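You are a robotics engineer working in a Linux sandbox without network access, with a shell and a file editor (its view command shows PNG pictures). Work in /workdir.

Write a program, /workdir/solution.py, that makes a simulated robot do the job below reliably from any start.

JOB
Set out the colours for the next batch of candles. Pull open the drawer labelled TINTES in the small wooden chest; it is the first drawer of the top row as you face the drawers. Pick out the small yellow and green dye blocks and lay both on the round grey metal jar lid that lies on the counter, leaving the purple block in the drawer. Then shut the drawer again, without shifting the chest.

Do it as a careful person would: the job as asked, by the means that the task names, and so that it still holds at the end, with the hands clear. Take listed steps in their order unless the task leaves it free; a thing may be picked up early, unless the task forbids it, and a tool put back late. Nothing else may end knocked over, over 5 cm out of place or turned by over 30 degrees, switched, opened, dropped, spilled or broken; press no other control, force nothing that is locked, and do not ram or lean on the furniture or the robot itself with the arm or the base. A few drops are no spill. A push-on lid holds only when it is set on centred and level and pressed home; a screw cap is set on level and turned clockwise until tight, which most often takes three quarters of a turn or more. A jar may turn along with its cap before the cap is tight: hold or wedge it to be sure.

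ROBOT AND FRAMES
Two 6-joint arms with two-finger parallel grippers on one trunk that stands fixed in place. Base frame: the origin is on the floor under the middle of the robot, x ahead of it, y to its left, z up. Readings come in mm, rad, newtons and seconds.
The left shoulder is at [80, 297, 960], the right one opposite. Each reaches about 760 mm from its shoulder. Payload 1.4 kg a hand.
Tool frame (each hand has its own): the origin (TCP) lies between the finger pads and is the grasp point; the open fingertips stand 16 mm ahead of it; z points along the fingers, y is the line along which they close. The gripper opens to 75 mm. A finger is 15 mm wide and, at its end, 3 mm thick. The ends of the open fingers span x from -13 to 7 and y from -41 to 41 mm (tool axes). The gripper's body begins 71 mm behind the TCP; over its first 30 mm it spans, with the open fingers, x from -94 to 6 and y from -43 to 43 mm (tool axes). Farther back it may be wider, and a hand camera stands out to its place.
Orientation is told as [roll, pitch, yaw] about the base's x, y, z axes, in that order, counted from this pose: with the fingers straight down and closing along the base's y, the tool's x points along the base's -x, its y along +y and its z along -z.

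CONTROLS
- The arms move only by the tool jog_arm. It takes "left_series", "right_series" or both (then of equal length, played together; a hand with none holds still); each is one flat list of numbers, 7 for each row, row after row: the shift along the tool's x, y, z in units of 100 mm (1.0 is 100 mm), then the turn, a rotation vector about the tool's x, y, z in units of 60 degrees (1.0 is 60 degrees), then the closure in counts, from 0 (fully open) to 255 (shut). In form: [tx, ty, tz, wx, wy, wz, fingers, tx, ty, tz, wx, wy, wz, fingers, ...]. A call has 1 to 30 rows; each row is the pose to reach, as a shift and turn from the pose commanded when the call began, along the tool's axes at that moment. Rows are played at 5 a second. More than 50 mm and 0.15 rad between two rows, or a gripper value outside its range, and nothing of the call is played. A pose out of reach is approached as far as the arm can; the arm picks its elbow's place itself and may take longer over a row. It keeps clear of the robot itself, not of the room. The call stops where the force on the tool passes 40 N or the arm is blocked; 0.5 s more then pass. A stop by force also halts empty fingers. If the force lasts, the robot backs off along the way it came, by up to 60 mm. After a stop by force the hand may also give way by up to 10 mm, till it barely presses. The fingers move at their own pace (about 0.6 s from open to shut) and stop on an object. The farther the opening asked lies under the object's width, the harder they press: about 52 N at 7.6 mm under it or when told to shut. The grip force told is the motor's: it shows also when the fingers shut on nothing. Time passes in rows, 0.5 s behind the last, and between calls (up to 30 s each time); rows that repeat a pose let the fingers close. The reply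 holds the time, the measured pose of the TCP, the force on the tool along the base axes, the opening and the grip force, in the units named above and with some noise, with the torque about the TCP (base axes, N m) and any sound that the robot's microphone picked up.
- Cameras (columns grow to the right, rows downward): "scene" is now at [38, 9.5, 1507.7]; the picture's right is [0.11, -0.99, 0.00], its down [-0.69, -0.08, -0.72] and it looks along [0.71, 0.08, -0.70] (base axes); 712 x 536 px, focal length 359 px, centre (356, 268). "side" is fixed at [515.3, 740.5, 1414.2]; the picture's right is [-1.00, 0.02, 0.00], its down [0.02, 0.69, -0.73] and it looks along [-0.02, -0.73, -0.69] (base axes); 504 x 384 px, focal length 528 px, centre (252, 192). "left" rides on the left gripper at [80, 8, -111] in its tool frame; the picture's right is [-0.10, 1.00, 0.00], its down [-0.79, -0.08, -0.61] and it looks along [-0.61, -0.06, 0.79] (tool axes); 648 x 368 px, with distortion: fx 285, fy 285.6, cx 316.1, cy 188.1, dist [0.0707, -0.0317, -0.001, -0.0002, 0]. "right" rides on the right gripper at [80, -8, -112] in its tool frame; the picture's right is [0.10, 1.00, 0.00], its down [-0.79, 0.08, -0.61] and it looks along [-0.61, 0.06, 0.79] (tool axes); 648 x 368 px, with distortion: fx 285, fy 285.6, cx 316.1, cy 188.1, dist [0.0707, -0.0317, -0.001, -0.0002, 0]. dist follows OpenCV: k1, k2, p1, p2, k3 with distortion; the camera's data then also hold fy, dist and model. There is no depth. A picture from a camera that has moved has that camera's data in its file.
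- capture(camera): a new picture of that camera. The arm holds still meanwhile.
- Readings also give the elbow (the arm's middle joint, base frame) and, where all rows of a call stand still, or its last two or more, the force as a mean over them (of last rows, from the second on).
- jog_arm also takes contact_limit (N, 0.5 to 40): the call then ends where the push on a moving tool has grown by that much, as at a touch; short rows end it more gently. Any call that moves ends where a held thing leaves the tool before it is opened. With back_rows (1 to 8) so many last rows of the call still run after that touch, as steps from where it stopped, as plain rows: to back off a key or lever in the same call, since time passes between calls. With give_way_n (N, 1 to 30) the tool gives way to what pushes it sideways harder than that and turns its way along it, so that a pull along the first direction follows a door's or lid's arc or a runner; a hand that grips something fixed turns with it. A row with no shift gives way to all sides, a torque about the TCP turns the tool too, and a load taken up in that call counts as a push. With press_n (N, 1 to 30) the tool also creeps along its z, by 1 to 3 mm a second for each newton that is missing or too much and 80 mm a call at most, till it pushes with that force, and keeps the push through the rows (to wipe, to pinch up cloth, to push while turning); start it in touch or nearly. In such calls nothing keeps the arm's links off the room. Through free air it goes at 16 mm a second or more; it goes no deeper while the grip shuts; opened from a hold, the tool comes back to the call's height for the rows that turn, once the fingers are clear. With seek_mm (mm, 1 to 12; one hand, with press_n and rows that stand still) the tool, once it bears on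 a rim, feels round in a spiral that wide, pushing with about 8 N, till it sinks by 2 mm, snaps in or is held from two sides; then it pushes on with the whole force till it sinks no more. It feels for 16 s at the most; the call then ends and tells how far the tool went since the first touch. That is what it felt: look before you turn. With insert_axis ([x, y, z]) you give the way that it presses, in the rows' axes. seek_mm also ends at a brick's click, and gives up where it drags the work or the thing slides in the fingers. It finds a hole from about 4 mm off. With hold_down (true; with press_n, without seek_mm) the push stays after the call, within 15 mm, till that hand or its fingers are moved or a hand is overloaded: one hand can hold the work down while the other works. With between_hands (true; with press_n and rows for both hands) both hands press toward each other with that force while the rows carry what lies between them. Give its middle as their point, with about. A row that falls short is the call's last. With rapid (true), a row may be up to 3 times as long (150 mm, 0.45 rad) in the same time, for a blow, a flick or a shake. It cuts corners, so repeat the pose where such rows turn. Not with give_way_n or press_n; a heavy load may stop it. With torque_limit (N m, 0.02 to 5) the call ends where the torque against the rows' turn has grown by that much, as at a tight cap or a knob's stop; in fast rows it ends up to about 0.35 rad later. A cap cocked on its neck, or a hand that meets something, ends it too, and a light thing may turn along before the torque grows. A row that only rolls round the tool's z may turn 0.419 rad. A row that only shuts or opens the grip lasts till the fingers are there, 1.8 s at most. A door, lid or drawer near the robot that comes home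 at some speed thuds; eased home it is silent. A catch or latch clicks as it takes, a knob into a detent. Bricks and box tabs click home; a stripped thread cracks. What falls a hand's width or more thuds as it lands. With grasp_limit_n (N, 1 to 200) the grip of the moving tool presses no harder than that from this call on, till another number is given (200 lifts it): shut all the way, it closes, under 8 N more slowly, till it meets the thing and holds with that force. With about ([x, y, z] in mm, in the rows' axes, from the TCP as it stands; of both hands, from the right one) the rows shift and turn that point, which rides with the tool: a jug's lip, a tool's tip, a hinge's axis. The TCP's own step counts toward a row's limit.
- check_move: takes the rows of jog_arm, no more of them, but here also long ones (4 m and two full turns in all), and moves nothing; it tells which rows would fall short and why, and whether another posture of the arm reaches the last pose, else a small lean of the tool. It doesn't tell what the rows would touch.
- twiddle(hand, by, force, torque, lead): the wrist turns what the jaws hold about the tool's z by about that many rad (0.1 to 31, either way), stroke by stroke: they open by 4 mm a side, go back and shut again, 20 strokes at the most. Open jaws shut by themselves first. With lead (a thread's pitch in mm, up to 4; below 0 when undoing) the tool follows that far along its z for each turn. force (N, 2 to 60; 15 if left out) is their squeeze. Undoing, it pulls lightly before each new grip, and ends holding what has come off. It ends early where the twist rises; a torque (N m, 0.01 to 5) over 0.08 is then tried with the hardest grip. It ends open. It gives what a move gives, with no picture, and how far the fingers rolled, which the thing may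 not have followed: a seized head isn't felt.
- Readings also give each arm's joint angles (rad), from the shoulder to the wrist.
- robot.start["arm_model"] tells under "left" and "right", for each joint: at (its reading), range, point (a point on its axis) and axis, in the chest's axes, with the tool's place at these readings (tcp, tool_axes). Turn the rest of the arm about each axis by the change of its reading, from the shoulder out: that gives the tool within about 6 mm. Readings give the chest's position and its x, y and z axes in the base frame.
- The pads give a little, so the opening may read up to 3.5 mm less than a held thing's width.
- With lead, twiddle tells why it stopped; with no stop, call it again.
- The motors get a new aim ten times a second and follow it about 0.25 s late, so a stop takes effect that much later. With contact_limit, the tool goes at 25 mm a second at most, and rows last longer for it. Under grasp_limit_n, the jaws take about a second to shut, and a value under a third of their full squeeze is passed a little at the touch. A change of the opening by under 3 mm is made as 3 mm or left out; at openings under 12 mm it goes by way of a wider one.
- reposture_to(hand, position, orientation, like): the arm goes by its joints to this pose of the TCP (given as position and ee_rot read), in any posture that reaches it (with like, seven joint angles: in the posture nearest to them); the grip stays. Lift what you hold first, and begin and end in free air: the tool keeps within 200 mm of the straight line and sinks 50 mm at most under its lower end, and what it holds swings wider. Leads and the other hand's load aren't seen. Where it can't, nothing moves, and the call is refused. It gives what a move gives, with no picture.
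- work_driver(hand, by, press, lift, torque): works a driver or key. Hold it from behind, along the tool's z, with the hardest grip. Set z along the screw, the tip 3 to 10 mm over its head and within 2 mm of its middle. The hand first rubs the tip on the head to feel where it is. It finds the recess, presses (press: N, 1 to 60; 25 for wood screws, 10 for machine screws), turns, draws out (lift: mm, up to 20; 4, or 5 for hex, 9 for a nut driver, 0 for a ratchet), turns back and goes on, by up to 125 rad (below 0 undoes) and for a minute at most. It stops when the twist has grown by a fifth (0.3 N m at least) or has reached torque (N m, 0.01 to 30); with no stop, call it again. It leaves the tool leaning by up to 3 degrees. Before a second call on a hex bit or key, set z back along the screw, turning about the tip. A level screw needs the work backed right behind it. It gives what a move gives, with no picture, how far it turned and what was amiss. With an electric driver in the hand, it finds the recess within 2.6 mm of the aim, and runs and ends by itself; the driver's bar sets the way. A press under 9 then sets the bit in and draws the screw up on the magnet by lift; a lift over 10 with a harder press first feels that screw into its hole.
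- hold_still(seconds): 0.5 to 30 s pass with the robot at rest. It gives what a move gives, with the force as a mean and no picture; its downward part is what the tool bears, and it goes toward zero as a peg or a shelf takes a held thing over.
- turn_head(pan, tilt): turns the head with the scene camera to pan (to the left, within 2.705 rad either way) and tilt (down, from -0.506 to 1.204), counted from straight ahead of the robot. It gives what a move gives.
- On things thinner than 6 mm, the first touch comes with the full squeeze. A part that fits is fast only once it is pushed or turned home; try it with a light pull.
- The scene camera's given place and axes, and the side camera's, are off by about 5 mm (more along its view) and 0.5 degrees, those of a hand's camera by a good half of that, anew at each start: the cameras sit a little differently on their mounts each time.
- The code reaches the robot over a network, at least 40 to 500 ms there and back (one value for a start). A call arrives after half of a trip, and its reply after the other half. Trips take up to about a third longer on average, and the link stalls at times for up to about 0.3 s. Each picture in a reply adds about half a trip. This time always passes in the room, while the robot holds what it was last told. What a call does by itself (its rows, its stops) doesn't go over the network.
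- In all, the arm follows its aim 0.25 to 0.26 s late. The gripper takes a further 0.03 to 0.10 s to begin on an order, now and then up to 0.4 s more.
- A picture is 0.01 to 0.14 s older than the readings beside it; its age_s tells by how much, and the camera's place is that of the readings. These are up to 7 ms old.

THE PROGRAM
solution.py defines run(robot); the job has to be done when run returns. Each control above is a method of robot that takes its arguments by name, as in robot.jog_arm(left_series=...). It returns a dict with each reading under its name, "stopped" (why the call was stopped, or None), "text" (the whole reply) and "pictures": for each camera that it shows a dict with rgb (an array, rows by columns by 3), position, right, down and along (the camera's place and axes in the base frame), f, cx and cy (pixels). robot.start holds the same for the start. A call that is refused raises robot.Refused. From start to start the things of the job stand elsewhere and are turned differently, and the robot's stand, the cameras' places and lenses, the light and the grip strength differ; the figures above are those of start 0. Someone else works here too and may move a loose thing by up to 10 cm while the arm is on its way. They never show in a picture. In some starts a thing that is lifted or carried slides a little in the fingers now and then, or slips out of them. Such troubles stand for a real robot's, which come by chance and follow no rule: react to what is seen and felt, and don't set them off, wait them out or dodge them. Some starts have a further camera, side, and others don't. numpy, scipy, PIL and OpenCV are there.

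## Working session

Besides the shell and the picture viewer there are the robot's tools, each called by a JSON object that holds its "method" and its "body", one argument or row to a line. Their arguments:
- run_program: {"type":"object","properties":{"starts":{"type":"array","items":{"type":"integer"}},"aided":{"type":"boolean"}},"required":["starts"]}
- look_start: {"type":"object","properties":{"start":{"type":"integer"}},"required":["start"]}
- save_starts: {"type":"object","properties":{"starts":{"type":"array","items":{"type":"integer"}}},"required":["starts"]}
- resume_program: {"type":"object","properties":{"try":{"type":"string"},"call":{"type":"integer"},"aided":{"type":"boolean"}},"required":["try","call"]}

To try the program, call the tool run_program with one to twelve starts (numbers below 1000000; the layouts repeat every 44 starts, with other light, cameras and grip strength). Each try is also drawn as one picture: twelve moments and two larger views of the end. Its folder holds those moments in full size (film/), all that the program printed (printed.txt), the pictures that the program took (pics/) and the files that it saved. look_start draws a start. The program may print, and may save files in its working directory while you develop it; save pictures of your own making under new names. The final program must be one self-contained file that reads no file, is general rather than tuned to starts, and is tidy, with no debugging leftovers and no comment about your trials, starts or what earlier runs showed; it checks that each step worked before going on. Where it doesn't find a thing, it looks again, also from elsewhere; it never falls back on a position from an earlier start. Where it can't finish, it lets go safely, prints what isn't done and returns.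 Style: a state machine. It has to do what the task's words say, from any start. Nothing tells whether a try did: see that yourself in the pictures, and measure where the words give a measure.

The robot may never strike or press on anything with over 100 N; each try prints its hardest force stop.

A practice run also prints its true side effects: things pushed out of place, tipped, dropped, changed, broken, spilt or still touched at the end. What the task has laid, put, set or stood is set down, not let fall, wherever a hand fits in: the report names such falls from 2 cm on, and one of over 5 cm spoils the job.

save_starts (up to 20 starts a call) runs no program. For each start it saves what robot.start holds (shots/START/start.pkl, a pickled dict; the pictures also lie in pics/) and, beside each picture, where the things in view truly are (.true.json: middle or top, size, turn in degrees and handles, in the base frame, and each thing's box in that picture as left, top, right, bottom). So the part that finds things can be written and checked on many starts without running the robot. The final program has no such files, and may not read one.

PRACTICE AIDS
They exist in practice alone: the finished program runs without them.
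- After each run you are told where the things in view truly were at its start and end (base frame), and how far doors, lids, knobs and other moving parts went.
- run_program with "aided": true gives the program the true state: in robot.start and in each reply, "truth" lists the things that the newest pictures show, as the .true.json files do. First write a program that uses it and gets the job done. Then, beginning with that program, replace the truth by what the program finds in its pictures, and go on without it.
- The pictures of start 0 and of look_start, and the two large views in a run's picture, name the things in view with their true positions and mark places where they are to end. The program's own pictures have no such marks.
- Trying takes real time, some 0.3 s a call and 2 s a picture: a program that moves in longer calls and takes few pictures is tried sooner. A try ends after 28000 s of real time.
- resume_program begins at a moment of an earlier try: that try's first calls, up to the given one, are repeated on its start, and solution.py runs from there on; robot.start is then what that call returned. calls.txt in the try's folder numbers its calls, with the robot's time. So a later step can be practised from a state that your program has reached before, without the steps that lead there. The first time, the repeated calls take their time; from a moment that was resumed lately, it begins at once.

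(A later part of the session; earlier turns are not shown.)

```bash
cd /workdir && cat src/g_arm.py src/h_plan.py
```

```text
class Setback(Exception):
    """A step did not go as planned; the weight tells how much of the patience for the job that uses up."""

    def __init__(self, reason, weight=1):
        super().__init__(reason)
        self.weight = weight


class Link:
    """The robot, with the newest of each of its readings."""

    def __init__(self, robot):
        self.robot, self.readings = robot, dict(robot.start)

    def call(self, control, **arguments):
        try:
            reply = getattr(self.robot, control)(**arguments)
        except self.robot.Refused as refusal:
            raise Setback(f"{control} was refused: {refusal}") from None
        self.readings.update(reply)
        return reply

    def picture(self, camera):
        return View(self.call("capture", camera=camera)["pictures"][camera])


def hand_spheres():
    """Spheres that cover the shut hand: x, y, z, radius, and the side to which each goes as the hand opens."""
    depth, back, thick = FINGER_PROFILE[::-1].T
    spheres = []
    for k, z in enumerate(np.r_[np.arange(16, -55, -2.5), -60, -66]):
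        edge, outer = np.interp(z, depth, back), np.interp(z, depth, thick)
        section = [(FINGER_FRONT, outer), (edge, outer)] + [(edge / 2, outer)] * (k % 3 == 0)
        section += [(FINGER_FRONT, 0), (edge, 0)] * (k < 6 or k % 4 == 0)
        spheres += [(x, side * y, z, 0, side) for x, y in section for side in (-1, 1)]
    spheres += [(x, y, -85, 17, 0) for x in (-79, -56, -32, -9) for y in (-29, 0, 29)]
    spheres += [(-44, 0, z, radius, 0) for z, radius in ((-120, 36), (-166, 42))]
    spheres += [(20, 0, -125, 12, 0), (45, 0, -125, 12, 0), (80, 0, -111, 28, 0)]
    return np.array(spheres, float)


HAND = hand_spheres()
# Spheres that cover the forearm's end and the wrist's motors: the link, the middle from its end, the radius.
WRIST = [(2, (-70, 0, 0), 42), (2, (0, 0, 0), 46), (3, (-40, 0, 35), 42), (3, (0, 0, 62), 42)]
FULL_GAP = 75.0
# How far each joint comes to rest short of its command, going up and going down.
JOINT_LAG = np.radians([[0.22, 0.54, 0.43, 0.22, 0.36, 0.17], [-0.22, -0.82, -0.43, -0.35, -0.34, -0.17]])
PARK = {"left": Pose([300, 380, 1000], FINGERS_DOWN), "right": Pose([290, -440, 1000], FINGERS_DOWN)}
SWIFT, STEADY, GENTLE = 30.0, 10.0, 4.0  # mm a row
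TOUCH = 2.5  # mm past a surface: the soft arm then just rests its fingertips on it


def hand_points(tools, gap):
    opened = np.asarray(gap)[..., None, None] / 2 * HAND[:, 4:] * tools.R[..., None, :, 1]
    return tools.outward(HAND[:, :3]) + opened


class Arm:
    """One arm. Its readings are off, so a Kalman filter learns from each picture of the chest what has to be added
    to the six joint angles and to the base. Poses given to it and told by it are true ones."""

    def __init__(self, link, room, side):
        self.link, self.room, self.side, self.base = link, room, side, ARM_BASE[side]
        self.command = self.read()
        self.mount = Mount(self.command.inverse() @ View(link.readings["pictures"][side]).pose)
        self.errors = np.zeros(9)
        self.cover = np.diag(np.r_[np.radians([1.5, 2, 2, 2, 2, 2]), 8, 8, 3] ** 2)
        self.last_seen = self.joints()
        self.fingers, self.held, self.view = 0, None, None

    def read(self):
        angles = self.link.readings[self.side + "_ee_rot"]
        return Pose(self.link.readings[self.side + "_position"],
                    Rotation.from_euler("xyz", angles).as_matrix() @ FINGERS_DOWN)

    def gap(self):
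        return float(self.link.readings[self.side + "_finger_gap"])

    def joints(self):
        return joints_for(self.base, self.read())

    def pose_at(self, joints, errors=None):
        errors = self.errors if errors is None else errors
        return tool_at(self.base, joints + errors[..., :6]).shifted(errors[..., 6:])

    def pose(self):
        return self.pose_at(self.joints())

    def joints_to(self, tools):
        return joints_for(self.base + self.errors[6:], tools) - self.errors[:6]

    def margin(self, joints):
        """How far the nearest joint is from an end, be it as read or as it truly stands."""
        return np.minimum(joint_margin(joints), joint_margin(joints + self.errors[:6]))

    def reaches(self, tools, margin=0.0):
        """Whether the joints can take the tool there, with the camera clear of the robot's own table."""
        joints = self.joints_to(tools)
        beyond = (tool_at(self.base, joints) @ self.mount.nominal).p - ROBOT_TABLE.corners()[-1]
        return (self.margin(joints) >= margin) & ((beyond[..., 0] > 39 + 200 * margin) | (beyond[..., 2] > 29))

    def clearance(self, tools, gap, solids, held=None):
        """The room round the hand and the wrist at these poses, and round a held block (in the tool's frame)."""
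        links = link_ends(self.base, joints_for(self.base, tools))
        wrist = np.concatenate([links[link].outward([middle]) for link, middle, _ in WRIST], -2)
        parts = [(hand_points(tools, gap), HAND[:, 3]), (wrist, [radius for *_, radius in WRIST])]
        parts += [] if held is None else [(tools.outward(held.corners()), 0)]
        return np.min([clearance(points, radii, solids) for points, radii in parts], 0)

    def play(self, tools, **options):
        """Sends tool poses, as the robot reads them, as the rows of one call."""
        local = self.command.inverse() @ tools
        rows = np.c_[local.p / 100, turn_between(np.eye(3), local.R) / np.radians(60), [self.fingers] * len(local.p)]
        reply = self.link.call("jog_arm", **{self.side + "_series": rows.ravel().tolist()}, **options)
        self.command = tools[-1]
        short = [f"{key}: {reply[key]}" for key in reply if "out of reach" in key]
        if reply["stopped"] or short:
            self.command = self.read()
            raise Setback(f"the {self.side} arm stopped: {reply['stopped'] or short[0]}")

    def glide(self, corners, pace):
        """Follows a line through these joint angles, eased in and out, each joint led by what friction holds back."""
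        start = self.joints()
        corners = np.vstack([start, corners])
        line = along(corners, np.arange(len(corners)), np.linspace(0, len(corners) - 1, 6 * len(corners)))
        tools = tool_at(self.base, line)
        steps = np.linalg.norm(tools[:-1].way_to(tools[1:]).reshape(-1, 2, 3), axis=-1) * [1, 300]
        length = np.r_[0, np.cumsum(steps.max(1) + 1e-6)]
        share = np.linspace(0, 1, int(1.5 * length[-1] / pace) + 4)[1:]
        rows = along(line, length, length[-1] * share ** 2 * (3 - 2 * share))
        lead, leads = joints_for(self.base, self.command) - start, []
        for k, step in enumerate(np.diff(rows, axis=0, prepend=[start])):
            ahead = (np.sign(step) * (rows[k:] - rows[k] + step)).max(0)
            lead = np.where(ahead > np.radians(0.05), np.where(step > 0, *JOINT_LAG), lead)
            leads.append(lead)
        for part in np.array_split(rows + leads, -(-len(rows) // 24)):
            self.play(tool_at(self.base, part))
            behind = self.command.way_to(self.read())
            if np.linalg.norm(behind[:3]) > 32:
                self.play(self.command.nudged(np.linspace(0, 1, 9)[1:, None] * behind))
                raise Setback(f"something holds the {self.side} arm back")

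    def miss(self, tool):
        """How far the hand is from this pose; the arm cannot set its height as finely as the rest."""
        return np.linalg.norm((tool.p - self.pose().p) * [1, 1, 0.6])

    def settle(self, tool, tolerance):
        """Corrects the joints that fell short of this pose or ran over."""
        goal = self.joints_to(tool)
        for _ in range(3):
            if self.miss(tool) < tolerance:
                break
            share = np.clip((goal - self.joints()) / np.radians(0.1), -1, 1)
            self.play(tool_at(self.base, goal + np.abs(share) * np.where(share > 0, *JOINT_LAG))[None])

    def follow(self, tools, pace):
        """Glides through true poses."""
        joints = self.joints_to(tools).reshape(-1, 6)
        if joint_margin(joints).min() < -0.02 and joints[:, 2].min() < 0.1:
            raise Setback(f"the {self.side} arm cannot reach so far")
        self.glide(joints, pace)

    def touch_down(self, tool):
        """Lowers the hand till it rests on the surface under this pose."""
        self.follow(tool.shifted(-TOUCH * UP), GENTLE)
        self.settle(tool.shifted(-TOUCH * UP), 4.0)

    def grip(self, gap, force=200):
        self.fingers = int(round(255 * np.clip(1 - gap / FULL_GAP, 0, 1)))
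        self.play(self.command.shifted(np.zeros((6 if gap == 0 else 3, 3))), grasp_limit_n=force)

    def look(self):
        """Takes a picture with the hand's camera and learns from the chest in it; the view gets its true pose."""
        view = self.link.picture(self.side)
        joints = joints_for(self.base, view.pose @ self.mount.nominal.inverse())
        if self.held is None:
            self.mount.learn(view, self.gap())
        mask_own_hand(view, self.mount.pose, self.gap())
        self.view, view.pose = copy(view), self.pose_at(joints) @ self.mount.pose
        mask_table(view)
        moved, self.last_seen = np.abs(joints - self.last_seen), joints
        drift = 0.012 * moved + np.minimum(moved, np.radians(0.4)) * [0.7, 0.15, 0.15, 0.2, 0.4, 0.4]
        self.cover += np.diag(np.r_[drift + 1e-4, np.full(3, 0.1 + 0.7 * moved.max())] ** 2)
        self.learn(view, joints)
        view.pose = self.pose_at(joints) @ self.mount.pose
        return view

    def learn(self, view, joints):
        """The filter's update, which is left out if too little of the chest shows."""
        room = self.room

        def camera(errors):
            return room.chest.inverse() @ self.pose_at(joints, errors) @ self.mount.pose

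        steps = np.diag([1e-4] * 6 + [0.01] * 3)
        slopes, cover = np.zeros((7, 10)), np.zeros((10, 10))
        slopes[:6, :9] = camera(self.errors).way_to(camera(self.errors + steps)).T / steps.diagonal()
        slopes[6, 9], cover[:9, :9], cover[9, 9] = 1, self.cover, room.opening_spread ** 2
        spread = slopes @ cover @ slopes.T + np.diag([0.4] * 3 + [0.002] * 3 + [0.1]) ** 2
        matches = []
        for doubt, search in ((1.5, False), (1.5, True), (4.0, True)):
            matches.append(Match(view, camera(self.errors), room.opening, doubt ** 2 * spread, search))
            match = max(matches, key=lambda m: m.found.sum() - 0.3 * m.change @ np.linalg.solve(spread, m.change))
            if match.share > (0.7 if search else 0.9):
                break
        if match.share < 0.6 or match.count < 25:
            if match.count > 100 * match.share and match.share < 0.45:
                raise Setback("the chest is not where it was seen")
            return
        riding = match.line.rides & view.sees(match.line.uv)
        if riding.sum() > 40 and match.found[riding].mean() < 0.2:
            raise Setback("the drawer is not where it was seen")
        told, change = match.told / 3, np.zeros(10)
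        cover = np.linalg.inv(np.linalg.inv(cover) + slopes.T @ told @ slopes)
        for _ in range(3):
            left = np.r_[camera(self.errors + change[:9]).way_to(match.pose), match.opening - room.opening - change[9]]
            change = cover @ slopes.T @ (told @ (left + slopes @ change) + match.pull / 3)
        self.errors, self.cover = self.errors + change[:9], cover[:9, :9]
        room.slide_drawer(room.opening + change[9], np.hypot(np.sqrt(cover[9, 9]), 0.2))


CLEAR = 24.0  # mm round the hand on its way from one place to another
WAY_STEP = 5.0
LEAST_ROOM = 1.5  # mm round the hand where it takes or lays a block
KNOB_GAP, DRAG_GAP, LET_GO = 40.0, 0.5, 9.0
HAND_OVER = 3.0  # the cost of laying a block on the counter for the other arm
Plan = namedtuple("Plan", "cost arm way gap")


def strain(arm, tools):
    """The cost of postures near the arm's full length or a joint's end; infinite beyond them."""
    joints = arm.joints_to(tools)
    cost = 8 * np.maximum(0.55 - joints[..., 2], 0) + 10 * np.maximum(0.15 - arm.margin(joints), 0)
    return np.where(arm.reaches(tools, 0.02), cost, np.inf)


def way_out(arm, tool, gap, solids, held=None):
    """The clearest line of poses from a tight place out into free air, or None."""
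    steps = np.arange(0, 181, WAY_STEP)
    slant, upright, lean, side = combinations(np.radians([0, 15, 30, 45, 60, 90]), [0, 15, 35], [0, 0.003], range(4))
    backs = [arm.base - tool.p, np.cross(UP, tool.R[:, 1]), -tool.R[:, 2], -arm.room.chest.R[:, 0]]
    back = unit(np.array(backs) * [1, 1, 0])[side.astype(int)]
    later = np.maximum(steps - upright[:, None], 0)[..., None]
    onward = np.cos(slant)[:, None] * UP + np.sin(slant)[:, None] * back
    ways = tool.nudged(np.concatenate([steps[:, None] * UP + later * (onward - UP)[:, None],
                                       later * (lean[:, None] * np.cross(UP, back))[:, None]], -1))
    room = arm.clearance(ways, gap, solids, held)
    beyond = np.cumsum((room >= CLEAR) & (steps >= 50), 1)
    used = beyond - ((room >= CLEAR) & (steps >= 50)) == 0
    cost = np.where(used, np.exp(-room / 3) + 0.02, 0).sum(1) + 0.3 * slant + 50 * lean + 5 * (beyond[:, -1] == 0)
    joints = arm.joints_to(ways)
    cost += np.where(used, np.where(arm.reaches(ways), 2 * np.maximum(0.5 - joints[..., 2], 0), np.inf), 0).max(1)
    cost[np.where(used, room, 60).min(1) < min(room[0, 0], 3) - 1.5] = np.inf
    best = cost.argmin()
    return ways[best][used[best]] if np.isfinite(cost[best]) else None


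def first_with_way(options, solids):
    """Of (cost, arm, tool, gap), the cheapest to which a way leads."""
    for cost, arm, tool, gap in sorted(options, key=lambda option: option[0])[:12]:
        way = way_out(arm, tool, gap, solids) if np.isfinite(cost) else None
        if way is not None:
            return Plan(cost, arm, way, gap)
    return None


def route(arm, goal, solids):
    """Joint angles that lead to the goal: straight if that is clear, else by way of raised poses."""
    def raised(tool, height):
        tools = tool.shifted(height * UP + np.arange(0, 201, 10)[:, None] * unit((arm.base - tool.p) * [1, 1, 0]))
        joints = arm.joints_to(tools)
        return joints[np.minimum(arm.margin(joints), 0).argmax()].clip(JOINT_LOW, JOINT_HIGH)

    start, options = arm.pose(), []
    for first, last in combinations([0, 40, 90, 160], [0, 40, 90, 160]).T:
        corners = np.array([arm.joints(), raised(start, first), raised(goal, last), arm.joints_to(goal)])
        tools = arm.pose_at(along(corners, range(4), np.r_[0:1:6j, 1:2:30j, 2:3:6j]))
        room = arm.clearance(tools, arm.gap(), solids, arm.held)
        gone = np.r_[0, np.cumsum(np.linalg.norm(np.diff(tools.p, axis=0), axis=1))]
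        wanted = np.minimum(np.minimum(room[0] + 0.15 * gone, room[-1] + 0.15 * (gone[-1] - gone)), CLEAR + 10)
        options.append((gone[-1] + 40 * (wanted - room).max() + 100 * np.maximum(-room.min(), 0), corners[1:]))
    return min(options, key=lambda option: option[0])[1]


def plan_view(arms, room, targets):
    """An arm and a pose from which its camera sees as many of the points as it can, and some of the chest."""
    bearing, height, reach = combinations(np.radians(range(0, 360, 30)), np.radians([42, 55, 68, 82]), [190, 230, 290])
    eyes = targets.mean(0) + reach[:, None] * np.c_[np.cos(height) * np.cos(bearing),
                                                    np.cos(height) * np.sin(bearing), np.sin(height)]
    marks = room.chest.outward([(x, y, z) for x, z in ((-4, 60), (-4, 137), (0, 162), (100, 162))
                                for y in (-60, 50, 165)] + [(-4 - room.opening, DRAWER_Y + y, 150) for y in (-48, 48)])
    points = np.vstack([targets[::1 + len(targets) // 60], marks])
    open_to_eye = np.array([~room.hidden(eye, points - 0.01 * (points - eye)) for eye in eyes])
    yaw, pitch, roll = combinations(range(-120, 121, 20), range(-45, 31, 15), range(-45, 46, 15))
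    options = []
    for arm in arms:
        cameras = Pose(eyes, (hand_axes(yaw, pitch, roll) @ arm.mount.pose.R)[:, None])
        tools = cameras @ arm.mount.pose.inverse()
        cost = strain(arm, tools) + 0.004 * reach + 0.01 * np.abs(roll)[:, None] - 0.8 * np.sin(height)
        i, j = np.nonzero(np.isfinite(cost))
        if not len(i):
            continue
        uv = arm.view.project((points - eyes[j, None]) @ cameras.R[i, j], Pose(np.zeros(3), np.eye(3)))
        seen = arm.view.sees(uv) & (np.abs(uv / arm.view.centre - 1) < 0.9).all(-1) & open_to_eye[j]
        cost = cost[i, j] + 10 * (1 - seen[:, :-len(marks)].mean(1)) - 0.35 * seen[:, -len(marks):].sum(1).clip(0, 7)
        cost += 0.3 * np.abs(arm.joints_to(tools[i, j]) - arm.joints()).max(-1)
        best = np.argsort(cost)[:1500]
        tools, cost = tools[i[best], j[best]], cost[best]
        cost += np.maximum(CLEAR + 6 - arm.clearance(tools, arm.gap(), room.solids()), 0)
        options.append((cost.min(), arm, tools[cost.argmin()]))
    if not options:
        raise Setback("no hand's camera can be brought to look there")
    return min(options, key=lambda option: option[0])[1:]


def plan_knob(arms, room, opening):
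    """How to take the knob so that the same hold can slide the drawer to this opening."""
    yaw, pitch, shallow = combinations([-8, 0, 8], range(-70, -24, 5), [0, 1])
    axes = room.chest.R @ hand_axes(yaw, pitch)
    on_pad = [-1, 0, 9] + shallow[:, None] * [-2.5, 0, 2]
    tools = Pose(room.chest.outward(KNOB - [room.opening, 0, 0]) - (axes @ on_pad[..., None])[..., 0], axes)
    stroke = np.linspace(0, room.opening - opening, 4)[:, None, None] * room.chest.R[:, 0]
    options = []
    for arm in arms:
        cost = 6 * np.exp(-arm.clearance(tools, KNOB_GAP, room.solids(knob=False)[1:]) / 2)
        cost += 0.2 * np.abs(yaw) + ((pitch + 45) / 15) ** 2 + shallow + strain(arm, tools.shifted(stroke)).max(0)
        options += [(cost[k], arm, tools[k], KNOB_GAP) for k in range(len(cost))]
    return first_with_way(options, room.solids())


def lowest_tip(axes, gap):
    return hand_points(Pose(np.zeros(3), axes), gap)[..., :40, 2].min(-1)


def laid_poses(arm, room, spots, axes, held):
    """Tool poses that bring the held block down on these spots, and the costs of the hand's surroundings there."""
    gap = np.abs(held.pose.R[1]) @ held.size + LET_GO
    low = np.minimum(lowest_tip(axes, gap), (axes[:, 2] @ held.corners().T).min(-1))
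    tools = Pose(spots - np.c_[(axes @ held.pose.p)[:, :2], low - 0.5], axes)
    free = arm.clearance(tools, gap, room.solids_over(spots.reshape(-1, 3).mean(0)))
    cost = np.where(free < LEAST_ROOM, np.inf, 6 * np.exp(-free / 5))
    cost += 12 * np.exp(-arm.clearance(tools, gap, room.blocks.values(), held) / 3)
    camera = tools.outward(HAND[-1:, :3])[..., 0, :]
    unknown = np.clip(1 - room.bare_margin(camera) / 30, 0, 1)
    return tools, cost + 3 * unknown * np.clip((COUNTER_Z + 100 - camera[..., 2]) / 30, 0, 1), gap


def tilt_cost(normals, axes):
    """For a block's flat side (tool frame, rows) and tool axes (columns): the cost of how it leans when laid."""
    tilt = np.degrees(np.arccos(np.abs(normals @ axes[:, 2].T).clip(0, 1)))
    return np.minimum((tilt / 20) ** 2, 5 + tilt / 20)


def placings(arm, room, spot, held):
    """The tool axes with which the arm can lay the held block on the spot, and their costs."""
    yaw, pitch, roll = combinations(range(-120, 121, 10), range(-60, 21, 5), [-10, 0, 10])
    axes = hand_axes(yaw, pitch, roll)
    cost = strain(arm, Pose(spot - axes @ [2, 0, TIP_Z], axes)) + (pitch / 45) ** 2 + (roll / 15) ** 2
    axes, cost = axes[np.isfinite(cost)], cost[np.isfinite(cost)]
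    return axes, cost + laid_poses(arm, room, spot, axes, held)[1]


def lid_placings(arm, room):
    """The same for a spot on the lid, before a block is in the hand."""
    empty = copy(room)
    empty.blocks = {}
    return placings(arm, empty, room.lid, Solid(Pose([1, 0, 11], np.eye(3)), FLAT))


def plan_laying(arm, room, spots):
    """How to lay the held block on one of the spots, which lie close together."""
    held, empty = arm.held, copy(room)
    empty.blocks = {}
    axes, cost = placings(arm, empty, spots.mean(0), held)
    tilt = tilt_cost(held.pose.R[None, :, held.size.argmin()], axes)[0]
    best = np.argsort(cost + tilt)[:40]
    if not len(best):
        return None
    tools, cost, gap = laid_poses(arm, room, spots[:, None], axes[best], held)
    cost += strain(arm, tools) + tilt[best] + 1 - tools.R[..., 2, 2] ** 2
    options = [(cost[k], arm, tools[k], gap) for k in np.ndindex(cost.shape)]
    return first_with_way(options, room.solids_over(spots.mean(0)) + list(room.blocks.values()))


def lid_spots(room):
    return room.lid + 15 * circle(12)


def hand_over_spots(arms, room):
    """Places on the bare counter, best first, that both arms reach and from which the chest is in sight."""
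    spots = room.counter[::3, ::3].reshape(-1, 3)
    cost = 0.1 * np.maximum(60 - room.bare_margin(spots), 0) + np.where(room.bare_margin(spots) < 30, np.inf, 0)
    cost += 0.004 * np.linalg.norm(spots - room.drawer().p, axis=1)
    cost += 0.05 * np.maximum(120 - np.min([solid.distance(spots + 100 * UP) for solid in room.solids()[4:]
                                            if solid.top() > COUNTER_Z], 0), 0)
    for arm in arms:
        out = spots - arm.base
        axes = hand_axes(np.degrees(np.arctan2(out[:, 1], out[:, 0])), np.array([[-15], [-25], [-35]]))
        cost += (strain(arm, Pose(spots - axes @ [2, 0, TIP_Z], axes)) + [[0], [0.5], [1.5]]).min(0)
    return spots[np.argsort(cost)[:min(np.isfinite(cost).sum(), 5)]]


def held_as(block, tool):
    """The block in the tool's frame once the pads have centred it and set it upright between them."""
    pose = tool.inverse() @ block.pose
    side = pose.R[:, np.abs(pose.R[1]).argmax()]
    return Solid(Pose(pose.p * [1, 0, 1], turn(np.cross(side, [0, np.sign(side[1]), 0])) @ pose.R), block.size)


def plan_pick(arms, room, colour):
    """The arm and the grasp that take this block with the most room and best bring it on to the lid."""
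    block, options = room.blocks[colour], []
    foot = block.foot()
    others = [other for other in room.blocks.values() if other is not block]
    solids = room.solids_over(foot) + others
    pad = np.array([(x, 0, z) for x in np.arange(-14, 7, 1.5) for z in np.arange(4, 16.1, 1.5)
                    if x >= np.interp(z, *FINGER_PROFILE[::-1, :2].T)])

    def grasps(arm, axes, spare, shift):
        gap = np.abs(axes[..., 1] @ block.pose.R) @ (block.size - 1) + 1 + 2 * spare
        low, on_pad = lowest_tip(axes, gap), pad @ axes.swapaxes(-1, -2)
        depth = block.size[2] - 0.5 + low[..., None] - on_pad[..., 2]
        weight = depth.clip(1e-6, 1)[..., None]
        middle = (on_pad * weight).sum(-2) / weight.sum(-2)
        tools = Pose(foot + shift + np.concatenate([-middle[..., :2], 0.5 - low[..., None]], -1), axes)
        free = arm.clearance(tools, gap, solids)
        across = np.linspace(-0.5, 0.5, 13)[:, None] * (gap[..., None] * axes[..., 1])[..., None, :]
        hemmed_in = (free < LEAST_ROOM) | (clearance(tools.outward([[0, 0, 12]]) + across, 0, solids) < 0)
        cost = 6 * np.exp(-free / 2.5) + 0.02 * (shift ** 2).sum(-1)
        cost += 12 * np.exp(-(spare - np.abs((shift * axes[..., 1]).sum(-1))) / 2)
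        hold = depth.max(-1) - BLOCK_WIDTH / 2 * np.abs(axes[..., 2, 1])
        return tools, gap, cost + 0.25 * np.maximum(6 - hold, 0) ** 2, hemmed_in

    quarter, askew, pitch, roll = combinations(range(0, 360, 90), range(-25, 26, 5),
                                               range(-55, 21, 5), range(-12, 13, 4))
    every = block.pose.R @ hand_axes(quarter + askew, pitch, roll)
    onward = {arm: lid_placings(arm, room) for arm in arms}
    by_other = HAND_OVER + min(cost.min(initial=np.inf) for _, cost in onward.values())
    if np.isinf(by_other):
        raise Setback("no hand can reach the lid", weight=3)
    for arm in arms:
        keep = np.isfinite(strain(arm, Pose(foot - every @ [2, 0, TIP_Z], every)))
        axes, own = every[keep], (askew[keep] / 20) ** 2
        normals = block.pose.R[:, block.size.argmin()] @ axes
        places, costs = onward[arm]
        own += (tilt_cost(normals, places) + costs).min(1, initial=by_other)
        tools, _, cost, hemmed_in = grasps(arm, axes, 4.0, np.zeros(3))
        best = np.argsort(cost + own + strain(arm, tools) + 3 * hemmed_in)[:50]
        if not len(best):
            continue
        spare, x, y = combinations([2.5, 3.5, 5, 7], [-3, -1.5, 0, 1.5, 3], [-3, -1.5, 0, 1.5, 3])
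        tools, gap, cost, hemmed_in = grasps(arm, axes[best, None], spare, np.c_[x, y, 0 * x])
        cost += np.where(hemmed_in, np.inf, own[best, None] + strain(arm, tools))
        options += [(cost[k, i], arm, tools[k, i], gap[k, i]) for k, i in enumerate(cost.argmin(1))]
    return first_with_way(options, solids + [block])


def freeing_strokes(room, block, solids):
    """The level shifts that bring a hemmed-in block more into the open, and how open it then lies."""
    strokes = np.concatenate([length * circle(16) for length in (12, 18, 24, 32)])
    path = block.pose.p + np.linspace(0, 1, 8)[:, None, None] * strokes
    free = clearance(path[..., None, :], 0, solids)
    airy = clearance(path[..., None, :] + np.outer([10, 35, 60], UP), 0, solids)
    airy -= room.in_drawer(block.pose.p) * room.chest.inward(path)[..., 0].clip(0)
    useful = (free.min(0) > min(free[0, 0], 11) - 0.5) & (airy[-1] > airy[0] + 4)
    return strokes[useful], airy[-1, useful]


def plan_drag(arms, room, colour):
    """How to draw a hemmed-in block into the open with the fingertips on its top: a plan and the stroke's poses."""
    block, options = room.blocks[colour], []
    solids = room.solids_over(block.foot()) + [other for other in room.blocks.values() if other is not block]
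    strokes, airy = freeing_strokes(room, block, solids)

    def touches(arm, tried, count):
        """The best of the tried yaws, pitches, rolls and offsets, with the points touched, the poses and the costs."""
        axes, off = hand_axes(*tried[:3]), tried[3]
        tips = hand_points(Pose(np.zeros(3), axes), DRAG_GAP)[:, :40]
        on_top = block.foot() + UP * block.size[2] + off[:, None] * unit(strokes[airy.argmax()])
        tools = Pose(on_top - tips[np.arange(len(tips)), tips[..., 2].argmin(1)], axes)
        cost = strain(arm, tools) + 0.3 * off + 1 - axes[:, 2, 2] ** 2
        best = np.flatnonzero(np.isfinite(cost))
        best = best[np.argsort(cost[best] + 10 * np.exp(-arm.clearance(tools[best], DRAG_GAP, solids) / 3))[:count]]
        return tried[:, best], on_top[best], tools[best], cost[best]

    rough = combinations(range(-120, 121, 10), range(-65, 16, 8), range(-48, 49, 8), [-4, -1, 2])
    gone = np.linspace(0, 1, 4)[:, None, None, None] * np.tile(strokes, (2, 1))[:, None]
    swing = np.repeat([0, 0.012], len(strokes))[:, None]  # rad for each mm: the hand stays behind its fingertips
    for arm in arms if len(strokes) else []:
        fine = touches(arm, rough, 20)[0][..., None] + combinations([-4, 0, 4], *[[-4, -2, 0, 2]] * 2, [0])[:, None]
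        _, on_top, tools, cost = touches(arm, np.unique(fine.reshape(4, -1), axis=1), 20)
        swept = Pose(on_top + gone, turn(swing[..., None] * np.cross(gone, UP))) @ tools.shifted(-on_top)
        free = arm.clearance(swept, DRAG_GAP, solids).min(0)
        cost = cost + np.where(free > 0, 10 * np.exp(-free / 3), np.inf) + strain(arm, swept[-1])
        cost += 10 * swing - 0.1 * np.tile(airy, 2)[:, None]
        options += [(cost[i, k], arm, swept[:, i, k]) for k, i in enumerate(cost.argmin(0))]
    for cost, arm, swept in sorted(options, key=lambda option: option[0]):
        plan = first_with_way([(cost, arm, swept[0], DRAG_GAP)], solids)
        if plan is not None:
            return plan, swept
    raise Setback(f"no hand can reach the {colour} block", weight=2)
```

```bash
cd /workdir && cat src/d_things.py src/a_base.py; cat src/z_debug.py
```

```text
LID_RADIUS, LID_HEIGHT = 35.7, 12.0
BLOCK_WIDTH, BLOCK_HEIGHT = 14.0, 8.0
FLAT = np.array([BLOCK_WIDTH, BLOCK_WIDTH, BLOCK_HEIGHT])
ON_EDGE = np.array([BLOCK_WIDTH, BLOCK_HEIGHT, BLOCK_WIDTH])
CORNERS = np.array([(x, y, z) for x in (-0.5, 0.5) for y in (-0.5, 0.5) for z in (-0.5, 0.5)])


def circle(count):
    angles = np.arange(count) * 2 * np.pi / count
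    return np.c_[np.cos(angles), np.sin(angles), 0 * angles]


def level_grid(centre, half, step):
    """Points of a level square grid, as rows along x and columns along y."""
    x, y = np.meshgrid(*(np.arange(-h, h + step / 2, step) for h in np.broadcast_to(half, 2)), indexing="ij")
    return np.dstack([x, y, 0 * x]) + centre


def search_chest(view, opening):
    """The likeliest poses of the chest in a wide picture: wood where it should be, none on the labels or around."""
    rgb = blur(view.rgb, 0.6)
    wood = blur((woodness(rgb).clip(0, 0.35) - 0.05) * (rgb[..., 0] > 1.1 * rgb[..., 1]), 1.2)
    inside = [(x, y, 162) for x in (15, 75, 135) for y in np.linspace(-150, 150, 6)]
    inside += [(-4, y, z) for y in np.linspace(-145, 145, 4) for z in (18, 95)]
    labels = [(-4 - opening * (c == r == 1), c * COLUMN + y, 60 + r * ROW)
              for c in (-1, 0, 1) for r in (0, 1) for y in (-22, 22)]
    outside = [(x, y, z) for x, z in ((-35, 0), (168, 162)) for y in np.linspace(-150, 150, 6)]
    outside += [(x, y, z) for x, z in ((0, 10), (140, 162)) for y in (-185, 185)]
    places = level_grid([560, -100, COUNTER_Z], [320, 500], 8.0).reshape(-1, 3)
    found = []
    for yaw in np.radians(np.arange(-42, 43, 6)):
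        axes, score = turn(UP * yaw), 0
        for points, weight in ((inside, 1.0), (labels, -0.5), (outside, -0.5)):
            score += weight * sample(wood, view.project(places[:, None] + np.array(points) @ axes.T)).mean(1)
        found.append((score.max(), Pose(places[score.argmax()], axes)))
    return [pose for _, pose in sorted(found, key=lambda item: -item[0])[:4]]


def match_from_afar(view, chest, opening):
    """Matches the chest, whose place on the counter is only roughly known, to a picture of the scene camera."""
    pose = chest.inverse() @ view.pose
    slides = np.array([[10, 0, 0, 0, 0, 0, 0], [0, 10, 0, 0, 0, 0, 0], 0.05 * np.r_[np.cross(UP, pose.p), UP, 0]])
    spread = slides.T @ slides + np.diag([5, 5, 6, 0.009, 0.009, 0.009, 1.5]) ** 2
    return Match(view, pose, opening, spread)


def bare_counter(view, grid, lid, shown):
    """Which points of a level grid show plain counter that runs on unbroken from the lid's surroundings."""
    rgb = np.log(sample(blur(view.rgb, 0.8), view.project(grid)) + 15)
    known, away = shown(grid), np.linalg.norm((grid - lid)[..., :2], axis=-1)
    around = known & (away > 50) & (away < 90)
    off = rgb - np.median(rgb[around], 0)
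    light = off.mean(-1)
    edges = np.hypot(*np.gradient(blur(light, 1.0))) / np.linalg.norm(grid[1, 0] - grid[0, 0])
    plain = known & (np.abs(light) < 0.9) & (np.ptp(off, axis=-1) < 0.2) & (edges < 0.012)
    patches = cv2.connectedComponents(cv2.erode(np.uint8(plain), np.ones((3, 3))), connectivity=4)[1]
    sizes = np.bincount(patches[around], minlength=2)
    return patches == 1 + sizes[1:].argmax()


def faces_eye(points, spokes, eye):
    """Whether the lid's wall, which looks along the spokes at these points, is turned to the eye."""
    return (unit(eye - points) * spokes).sum(-1) > 0.15


def search_lid(view, centre, half, shown):
    """The place near `centre` that looks most like the grey round lid, and how much (0 to 1)."""
    step, rim = 2.0, int(LID_RADIUS / 2) + 3
    top, picture = level_grid(centre, np.add(half, rim * step), step), blur(view.rgb, 0.7)
    rows, columns = top.shape[0] - 2 * rim, top.shape[1] - 2 * rim
    score, seen, spokes = np.zeros((rows, columns)), np.zeros((rows, columns)), circle(48)
    for grid in (top - UP * LID_HEIGHT, top):
        rgb = blur(sample(picture, view.project(grid)), 0.7)
        known = cv2.erode(shown(grid).astype(np.float32), np.ones((3, 3)))
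        slope = np.dstack(np.gradient(np.log(rgb.mean(-1) + 15)))
        slope /= np.linalg.norm(slope, axis=-1, keepdims=True) + 0.025
        for spoke in spokes:
            i, j = np.round(rim + spoke[:2] * LID_RADIUS / step).astype(int)
            window = np.s_[i:i + rows, j:j + columns]
            counts = known[window] * (grid is top or faces_eye(grid[window], spoke, view.pose.p))
            score += counts * (np.abs(slope[window] @ spoke[:2]) - np.abs(slope[window] @ [spoke[1], -spoke[0]]))
            seen += counts
    colourful = blur((rgb.max(-1) - rgb.min(-1)) / (rgb.max(-1) + 20), 6)[rim:rim + rows, rim:rim + columns]
    score = score / np.maximum(seen, 0.8 * len(spokes)) - 2 * np.maximum(colourful - 0.25, 0)
    i, j = np.unravel_index(score.argmax(), score.shape)
    return top[i + rim, j + rim], score[i, j]


def fit_lid(view, top, height_spread, shown):
    """Fits the lid's outline to the picture: the middle of its top, and the share of the outline in view found."""
    start, spokes = np.array(top, float), circle(60)
    edges = spokes * LID_RADIUS
    edges[faces_eye(top + edges, spokes, view.pose.p), 2] = -LID_HEIGHT
    tangents = np.cross(UP, spokes)
    weight = np.diag(1 / np.array([10, 10, height_spread]) ** 2)
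    size = view.f[0] * LID_RADIUS / np.linalg.norm(top - view.pose.p)
    for reach in np.maximum(np.round(size * np.array([0.1, 0.07, 0.05, 0, 0])), 2):
        points = top + edges
        uv, visible = view.project(points), shown(points)
        normal = unit((view.project(points + tangents) - uv)[:, ::-1] * [1, -1])
        offset, strength = edge_offsets(view, uv, normal, reach)
        rows = np.stack([((view.project(points + axis) - uv) * normal).sum(1) for axis in np.eye(3)], 1)
        trust, step = np.clip((strength - 0.04) / 0.12, 0, 1) * visible, np.zeros(3)
        for _ in range(5):
            w = trust / (1 + (2 * (offset - rows @ step) / reach) ** 2) ** 2
            step = np.linalg.solve((rows.T * w) @ rows + weight, (rows.T * w) @ offset - weight @ (top - start))
        top = top + step
    return top, ((trust > 0.2) & (np.abs(offset - rows @ step) < 1.0)).sum() / max(visible.sum(), 30)


def dye_share(rgb, colour):
    """How much each pixel has this block's colour, from 0 to 1; the chest's wood has none of the three."""
    red, green, blue = np.moveaxis(rgb / (rgb.max(-1, keepdims=True) + 8), -1, 0)
    greener, redder = green - 0.55 * blue - 0.45 * red, red - green
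    signs = {"yellow": [greener / 0.12, redder / 0.04 + 1.5, (red - blue) / 0.15 - 1],
             "green": [greener / 0.15, -redder / 0.08 - 0.5],
             "purple": [-greener / 0.12 - 0.3]}
    return np.clip(signs[colour], 0, 1).prod(0)


def search_block(view, colour, floor, allowed, shown):
    """The point of the level grid `floor` on which this block seems to lie, and how clearly (0 to 1)."""
    top = floor + UP * BLOCK_HEIGHT
    step = np.linalg.norm(floor[1, 0] - floor[0, 0])
    known = shown(top).astype(np.float32)
    share = sample(dye_share(blur(view.rgb, 0.8), colour), view.project(top)) * known
    x, y = np.mgrid[-14:15, -14:15] * step
    core, ring = np.hypot(x, y) < 7, (np.hypot(x, y) > 12) & (np.hypot(x, y) < 18)
    means = [cv2.filter2D(share, -1, np.float32(k / k.sum()), borderType=cv2.BORDER_CONSTANT)
             / np.maximum(cv2.filter2D(known, -1, np.float32(k / k.sum()), borderType=cv2.BORDER_CONSTANT), least)
             for k, least in ((core, 0.5), (ring, 0.25))]
    score = (means[0] - means[1]) * allowed
    best = np.unravel_index(score.argmax(), score.shape)
    return floor[best], score[best]


def fit_block(view, colour, foot, shown):
    """Fits a block that lies near `foot`, flat or on edge: its pose, its size, and how much of its top was seen."""
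    step, half = 0.5, 40
    grid = level_grid(foot + UP * BLOCK_HEIGHT, 2 * half * step, step)
    known = cv2.erode(shown(grid[::2, ::2]).astype(np.float32), np.ones((3, 3)))
    known = cv2.resize(known, grid.shape[:2])
    rgb = sample(blur(view.rgb, 0.6), view.project(grid))
    dye = np.abs(rgb @ [-0.45, 1, -0.55]) * np.clip(4 * dye_share(rgb, colour), 0, 1)
    away = np.linalg.norm(grid[..., :2] - foot[:2], axis=-1)
    core, around = dye[(away < 7) & (known > 0.5)], dye[(away > 13) & (known > 0.5)]
    if min(len(core), len(around)) < 20:
        return None, FLAT, 0.0
    low = np.median(around)
    own = np.float32(np.clip(2 * (dye - low) / max(np.percentile(core, 70) - low, 1.0) - 1, -1, 1) * known)
    slant = (foot - view.pose.p)[:2] / (view.pose.p[2] - foot[2])
    best = (-np.inf,)
    for size, yaws, handicap in ((FLAT, range(0, 90, 3), 0), (ON_EDGE, range(0, 180, 6), 80)):
        for yaw in np.radians(yaws):
            corners = (CORNERS * (size - [1.4, 1.4, 0])) @ turn(UP * yaw).T + UP * (size[2] / 2 - BLOCK_HEIGHT)
            flat = ((corners[:, :2] + corners[:, 2:] * slant) / step + half)[:, ::-1]
            whole, top = np.zeros((2, 2 * half + 1, 2 * half + 1), np.float32)
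            for mask, outline in ((whole, flat), (top, flat[1::2])):
                cv2.fillConvexPoly(mask, cv2.convexHull(np.int32(outline * 16)), 1, shift=4)
            on_top = cv2.matchTemplate(own, top, cv2.TM_CCORR)
            score = on_top + 0.7 * cv2.matchTemplate(own.clip(0), whole - top, cv2.TM_CCORR) - handicap
            score[away[half:-half, half:-half] > 11] = -np.inf
            at = np.unravel_index(score.argmax(), score.shape)
            if score[at] > best[0]:
                middle = grid[at[0] + half, at[1] + half] + UP * (size[2] / 2 - BLOCK_HEIGHT)
                best = (score[at], Pose(middle, turn(UP * yaw)), size, on_top[at] / max(top.sum(), 1))
    return best[1:]
"""Opens the TINTES drawer, lays the yellow and the green dye block on the jar lid and shuts the drawer.

The chest is the reference for everything. Its outline is matched in every picture, which tells where the cameras and
hands truly are and how far the drawer stands open; the lid and the blocks are then measured in the same pictures.
Lengths are in mm and angles in rad, but for the degrees of `hand_axes`. The state machine is `Job`, at the end.
"""
from collections import Counter, namedtuple
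from copy import copy
from enum import Enum, auto

import cv2
import numpy as np
from scipy.spatial.transform import Rotation

UP = np.array([0.0, 0.0, 1.0])
FINGERS_DOWN = np.diag([-1.0, 1.0, -1.0])


def turn(rotvec):
    rotvec = np.array(rotvec, float)
    return Rotation.from_rotvec(rotvec.reshape(-1, 3)).as_matrix().reshape(rotvec.shape + (3,))


def turn_between(a, b):
    """Rotation vector that takes the axes a to the axes b."""
    return Rotation.from_matrix(b @ a.swapaxes(-1, -2)).as_rotvec()


def hand_axes(yaw, pitch, roll=0.0):
    """Tool axes for a heading, a lean about the closing line (below 0: forward) and a slope of that line."""
    angles = np.stack(np.broadcast_arrays(yaw, roll, pitch), -1)
    axes = Rotation.from_euler("ZXY", angles.reshape(-1, 3), degrees=True).as_matrix()
    return axes.reshape(angles.shape + (3,)) @ FINGERS_DOWN


def unit(v):
    return v / np.maximum(np.linalg.norm(v, axis=-1, keepdims=True), 1e-9)


def along(rows, marks, places):
    """The rows, which stand at these marks, interpolated at other places."""
    return np.stack([np.interp(places, marks, column) for column in rows.T], -1)


def combinations(*ranges):
    return np.stack(np.meshgrid(*ranges, indexing="ij"), -1).reshape(-1, len(ranges)).T.astype(float)


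class Pose:
    """A frame, or an array of frames: the origin p and the axes, the columns of R."""

    def __init__(self, p, R):
        p, R = np.asarray(p, float), np.asarray(R, float)
        shape = np.broadcast_shapes(p.shape[:-1], R.shape[:-2])
        self.p, self.R = np.broadcast_to(p, shape + (3,)), np.broadcast_to(R, shape + (3, 3))

    def __getitem__(self, index):
        return Pose(self.p[index], self.R[index])

    def __matmul__(self, other):
        return Pose(self.p + (self.R @ other.p[..., None])[..., 0], self.R @ other.R)

    def inverse(self):
        return Pose(-self.R.T @ self.p, self.R.T)

    def outward(self, points):
        origin = self.p if self.p.ndim == 1 else self.p[..., None, :]
        return np.asarray(points, float) @ self.R.swapaxes(-1, -2) + origin

    def inward(self, points):
        return (np.asarray(points, float) - self.p) @ self.R

    def shifted(self, by):
        return Pose(self.p + by, self.R)

    def nudged(self, d):
        return Pose(self.p + d[..., :3], turn(d[..., 3:6]) @ self.R)

    def way_to(self, other):
        return np.concatenate([other.p - self.p, turn_between(self.R, other.R)], -1)


class View:
    """A picture with its lens; pose is the camera's (x right, y down, z along)."""

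    def __init__(self, picture):
        self.rgb = np.asarray(picture["rgb"], np.float32)
        u, _, v = np.linalg.svd(np.array([picture["right"], picture["down"], picture["along"]], float).T)
        self.pose = Pose(picture["position"], u @ v)
        self.f = np.array([picture["f"], picture.get("fy", picture["f"])], float)
        self.centre = np.array([picture["cx"], picture["cy"]], float) - 0.5
        self.dist = np.array(picture.get("dist", np.zeros(5)), float)
        self.free = np.ones(self.rgb.shape[:2], np.float32)

    def distort(self, xy):
        k1, k2, p1, p2, k3 = self.dist[:5]
        x, y = xy[..., 0], xy[..., 1]
        r2 = np.minimum(x * x + y * y, 2.5)
        gain = 1 + r2 * (k1 + r2 * (k2 + r2 * k3))
        return np.stack([x * gain + 2 * p1 * x * y + p2 * (r2 + 2 * x * x),
                         y * gain + p1 * (r2 + 2 * y * y) + 2 * p2 * x * y], -1)

    def project(self, points, pose=None):
        q = (pose or self.pose).inward(points)
        uv = self.distort(q[..., :2] / np.maximum(q[..., 2:], 1.0)) * self.f + self.centre
        return np.where(q[..., 2:] > 15, uv, -1e4)

    def rays(self, uv, pose=None):
        seen = (np.asarray(uv, float) - self.centre) / self.f
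        xy = seen
        for _ in range(6):
            xy = xy + seen - self.distort(xy)
        return unit(np.concatenate([xy, np.ones_like(xy[..., :1])], -1)) @ (pose or self.pose).R.T

    def sees(self, uv):
        return sample(self.free, uv) > 0.99


def sample(image, uv):
    """Bilinear values of an image at any array of pixel places; 0 outside it."""
    flat = np.asarray(uv, np.float32).reshape(-1, 2)
    padded = np.zeros((max(1, -(-len(flat) // 1024)) * 1024, 2), np.float32)
    padded[:len(flat)] = flat
    values = cv2.remap(image, padded.reshape(-1, 1024, 2), None, cv2.INTER_LINEAR)
    return values.reshape((-1,) + image.shape[2:])[:len(flat)].reshape(np.shape(uv)[:-1] + image.shape[2:])


def blur(image, sigma):
    return cv2.GaussianBlur(image, (0, 0), sigma)


# ---- development only ----
import pickle, traceback, time as _time
np.set_printoptions(precision=1, suppress=True, linewidth=220)
_LOG, _EV, _SUM = [], [], []
def _say(*a): _EV.append(' '.join(str(x) for x in a))
def _ang(T):
    y, r, p = Rotation.from_matrix(T.R @ FINGERS_DOWN).as_euler('ZXY', degrees=True); return '(%.0f %.0f %.0f)' % (y, p, r)
def _wrap(cls, name, after=None, before=None):
    f = getattr(cls, name)
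    def g(self, *a, **k):
        b = before(self, *a, **k) if before else None
        r = f(self, *a, **k)
        if after: after(self, r, b, *a, **k)
        return r
    setattr(cls, name, g)
_N = [0]; _M = []; _PRIOR = {}
def _call(self, r, b, control, **k):
    _N[0] += 1
    if control == 'jog_arm':
        side = 'left' if 'left_series' in k else 'right'
        _say('      call', _N[0], 't', r['t'], side[0], len(k[side + '_series']) // 7, 'rows F', np.array(r[side + '_force']), 'gap', r[side + '_finger_gap'], r['stopped'] or '', [(x, r[x]) for x in r if 'sound' in x or 'hear' in x] or '')
_wrap(Link, 'call', _call)
_wrap(Match, '__init__', lambda self, r, b, *a, **k: _M.append(self))
def _keep(view, name, room, extra=None):
    _LOG.append(dict(n=_N[0], name=name, rgb=view.rgb.astype(np.uint8), free=view.free > 0.5, pose=(view.pose.p, view.pose.R), f=view.f, centre=view.centre, dist=view.dist,
                     chest=room.chest and (room.chest.p, room.chest.R), opening=room.opening, lid=room.lid,
                     blocks={c: (b.pose.p, b.pose.R, b.size) for c, b in room.blocks.items()}, extra=extra))
def _look(self):
    b = self.pose(); err = ''
    try: return _look0(self)
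    except Setback as e: err = 'FAILED'; raise
    finally:
        v = _PRIOR['view']; m = max(_M[_PRIOR['first']:], key=lambda m: m.found.sum()); d = b.way_to(self.pose()); ri = m.line.rides & v.sees(m.line.uv)
        _say('   look', _N[0], self.side[0], self.room.chest.inward(self.pose().p), _ang(self.pose()), 'n', m.count, '%.2f' % m.share, 'ride %d/%d' % (m.found[ri].sum(), ri.sum()), 'corr', d[:3], '%.1f deg' % np.degrees(np.linalg.norm(d[3:])), 'op %.1f' % self.room.opening, err or ('' if m.share >= 0.6 and m.count >= 25 else 'UNSURE'))
        _keep(v, self.side, self.room, dict(uv=m.line.uv, found=m.found, sign=m.line.sign, joints=self.joints(), errors=self.errors.copy(), told=m.told, cam=(m.pose.p, m.pose.R), mount=(self.mount.pose.p, self.mount.pose.R), gap=self.gap(), count=m.count, share=m.share, prior={k: x for k, x in _PRIOR.items() if k != 'view'}, side=self.side, held=self.held is not None))
_look0, Arm.look = Arm.look, _look
_wrap(Arm, 'learn', None, lambda self, v, j: _PRIOR.update(view=v, errors=self.errors.copy(), cover=self.cover.copy(), opening=self.room.opening, spread=self.room.opening_spread, joints=j, first=len(_M)))
def _play(self, tools, **k):
    if len(tools.p) > 3 and self.room.chest is not None and 'grasp_limit_n' not in k:
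        T = self.pose_at(joints_for(self.base, tools)); c = self.clearance(T, self.gap(), self.room.solids(), self.held)
        _say('      rows', self.side[0], 'clear', np.round(c[::max(1, len(c) // 10)]).astype(int), 'min %.1f at' % c.min(), self.room.chest.inward(T.p[c.argmin()]))
_wrap(Arm, 'play', None, _play)
_wrap(Arm, 'follow', lambda self, r, b, tools, pace: _say('    follow', 'miss', self.pose().p - tools.p.reshape(-1, 3)[-1], 'calls', _N[0] - b), lambda self, *a: _N[0])
_wrap(Arm, 'settle', lambda self, r, b, tool, t: _N[0] > b and _say('    settle', 'miss', self.pose().p - tool.p, 'calls', _N[0] - b), lambda self, *a: _N[0])
_wrap(Arm, 'grip', lambda self, r, b, *a: _say('    grip', a, '->', self.gap()))
def _chest(self, r, b, v):
    m = max(_M[b:], key=lambda m: m.count); _say('   scene', r, m.count, '%.2f' % m.share, self.chest and self.chest.outward(KNOB), 'op %.1f' % m.opening); _keep(v, 'scene', self, dict(uv=m.line.uv, found=m.found, sign=m.line.sign))
_wrap(Room, 'see_chest', _chest, lambda self, v: len(_M))
def _fn(name, fmt):
    f = globals()[name]
    def g(*a, **k):
        r = f(*a, **k); _say(fmt(r, *a)); return r
    globals()[name] = g
_L = []
def _tap(name):
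    f = globals()[name]
    def g(*a): r = f(*a); _L.append(r); return r
    globals()[name] = g
_tap('search_lid'); _tap('fit_lid')
def _lid(self, r, b, *a):
    s, f = max(zip(_L[b::2], _L[b + 1::2]), key=lambda x: x[0][1] + x[1][1]); _say('     lid', r, f[0], '%.2f %.2f' % (s[1], f[1]))
_wrap(Room, 'see_lid', _lid, lambda *a: len(_L))
_fn('fit_block', lambda r, v, c, *a: '     fit_block %s %s yaw %.0f h %d fill %.2f' % (c, r[0].p, np.degrees(np.arctan2(r[0].R[1, 0], r[0].R[0, 0])), r[1][2], r[2]) if r[0] else '     fit_block none')
for _n in ('plan_knob', 'plan_pick', 'plan_laying'):
    _fn(_n, lambda p, *a, _n=_n: '  %s %s' % (_n, p and '%s c%.1f %s %s g%.0f n%d' % (p.arm.side, p.cost, p.way[0].p, _ang(p.way[0]), p.gap, len(p.way.p))))
_fn('plan_drag', lambda r, *a: '  plan_drag %s c%.1f %s %s stroke %s' % (r[0].arm.side, r[0].cost, r[0].way[0].p, _ang(r[0].way[0]), (r[1].p[-1] - r[1].p[0], _ang(r[1][-1]))))
_wrap(Room, 'spot_block', lambda self, r, b, v, c, *a: _say('     spot', c, r[0], '%.2f' % r[1]))
def _state(name):
    def before(self):
        _say('==', name, self.colour, 'call', _N[0], 't', self.link.readings['t']); _SUM.append('DRAG' if name == 'free_block' else ''.join(w[0] for w in name.split('_')).upper())
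    _wrap(Job, name, None, before)
for _s in State:
    if _s is not State.END: _state(_s.name.lower())
_print = print
def print(*a): _say('!!', *a); _print(*a)
_link0 = Link.__init__
def _link(self, robot):
    _link0(self, robot)
    if 'left' not in self.readings.get('pictures', {}) or 'right' not in self.readings['pictures']:
        pics = {}; self.cmd = {}
        for side in ARM_BASE:
            q = dict(self.readings); r = robot.reposture_to(hand=side, position=list(q[side + '_position']), orientation=list(q[side + '_ee_rot'])); self.readings.update(r)
            self.cmd[side] = Pose(q[side + '_position'], Rotation.from_euler("xyz", q[side + '_ee_rot']).as_matrix() @ FINGERS_DOWN)
        for side in ARM_BASE:
            r = robot.capture(camera=side); pics.update(r['pictures']); self.readings.update(r)
        self.readings['pictures'] = pics
Link.__init__ = _link
def _arm(self, r, b, link, room, side):
    if hasattr(link, 'cmd'): self.command = link.cmd[side]
_wrap(Arm, '__init__', _arm)
_run = run
def run(robot):
    t = _time.process_time()
    try: _run(robot)
    except Exception: print(traceback.format_exc()[-900:])
    finally:
        open('events.txt', 'w').write('\n'.join(_EV) + '\n'); pickle.dump(_LOG, open('views.pkl', 'wb'))
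        _print(' '.join(_SUM), '| calls', _N[0], 'pics', len(_LOG), 'cpu %.0f' % (_time.process_time() - t))
```

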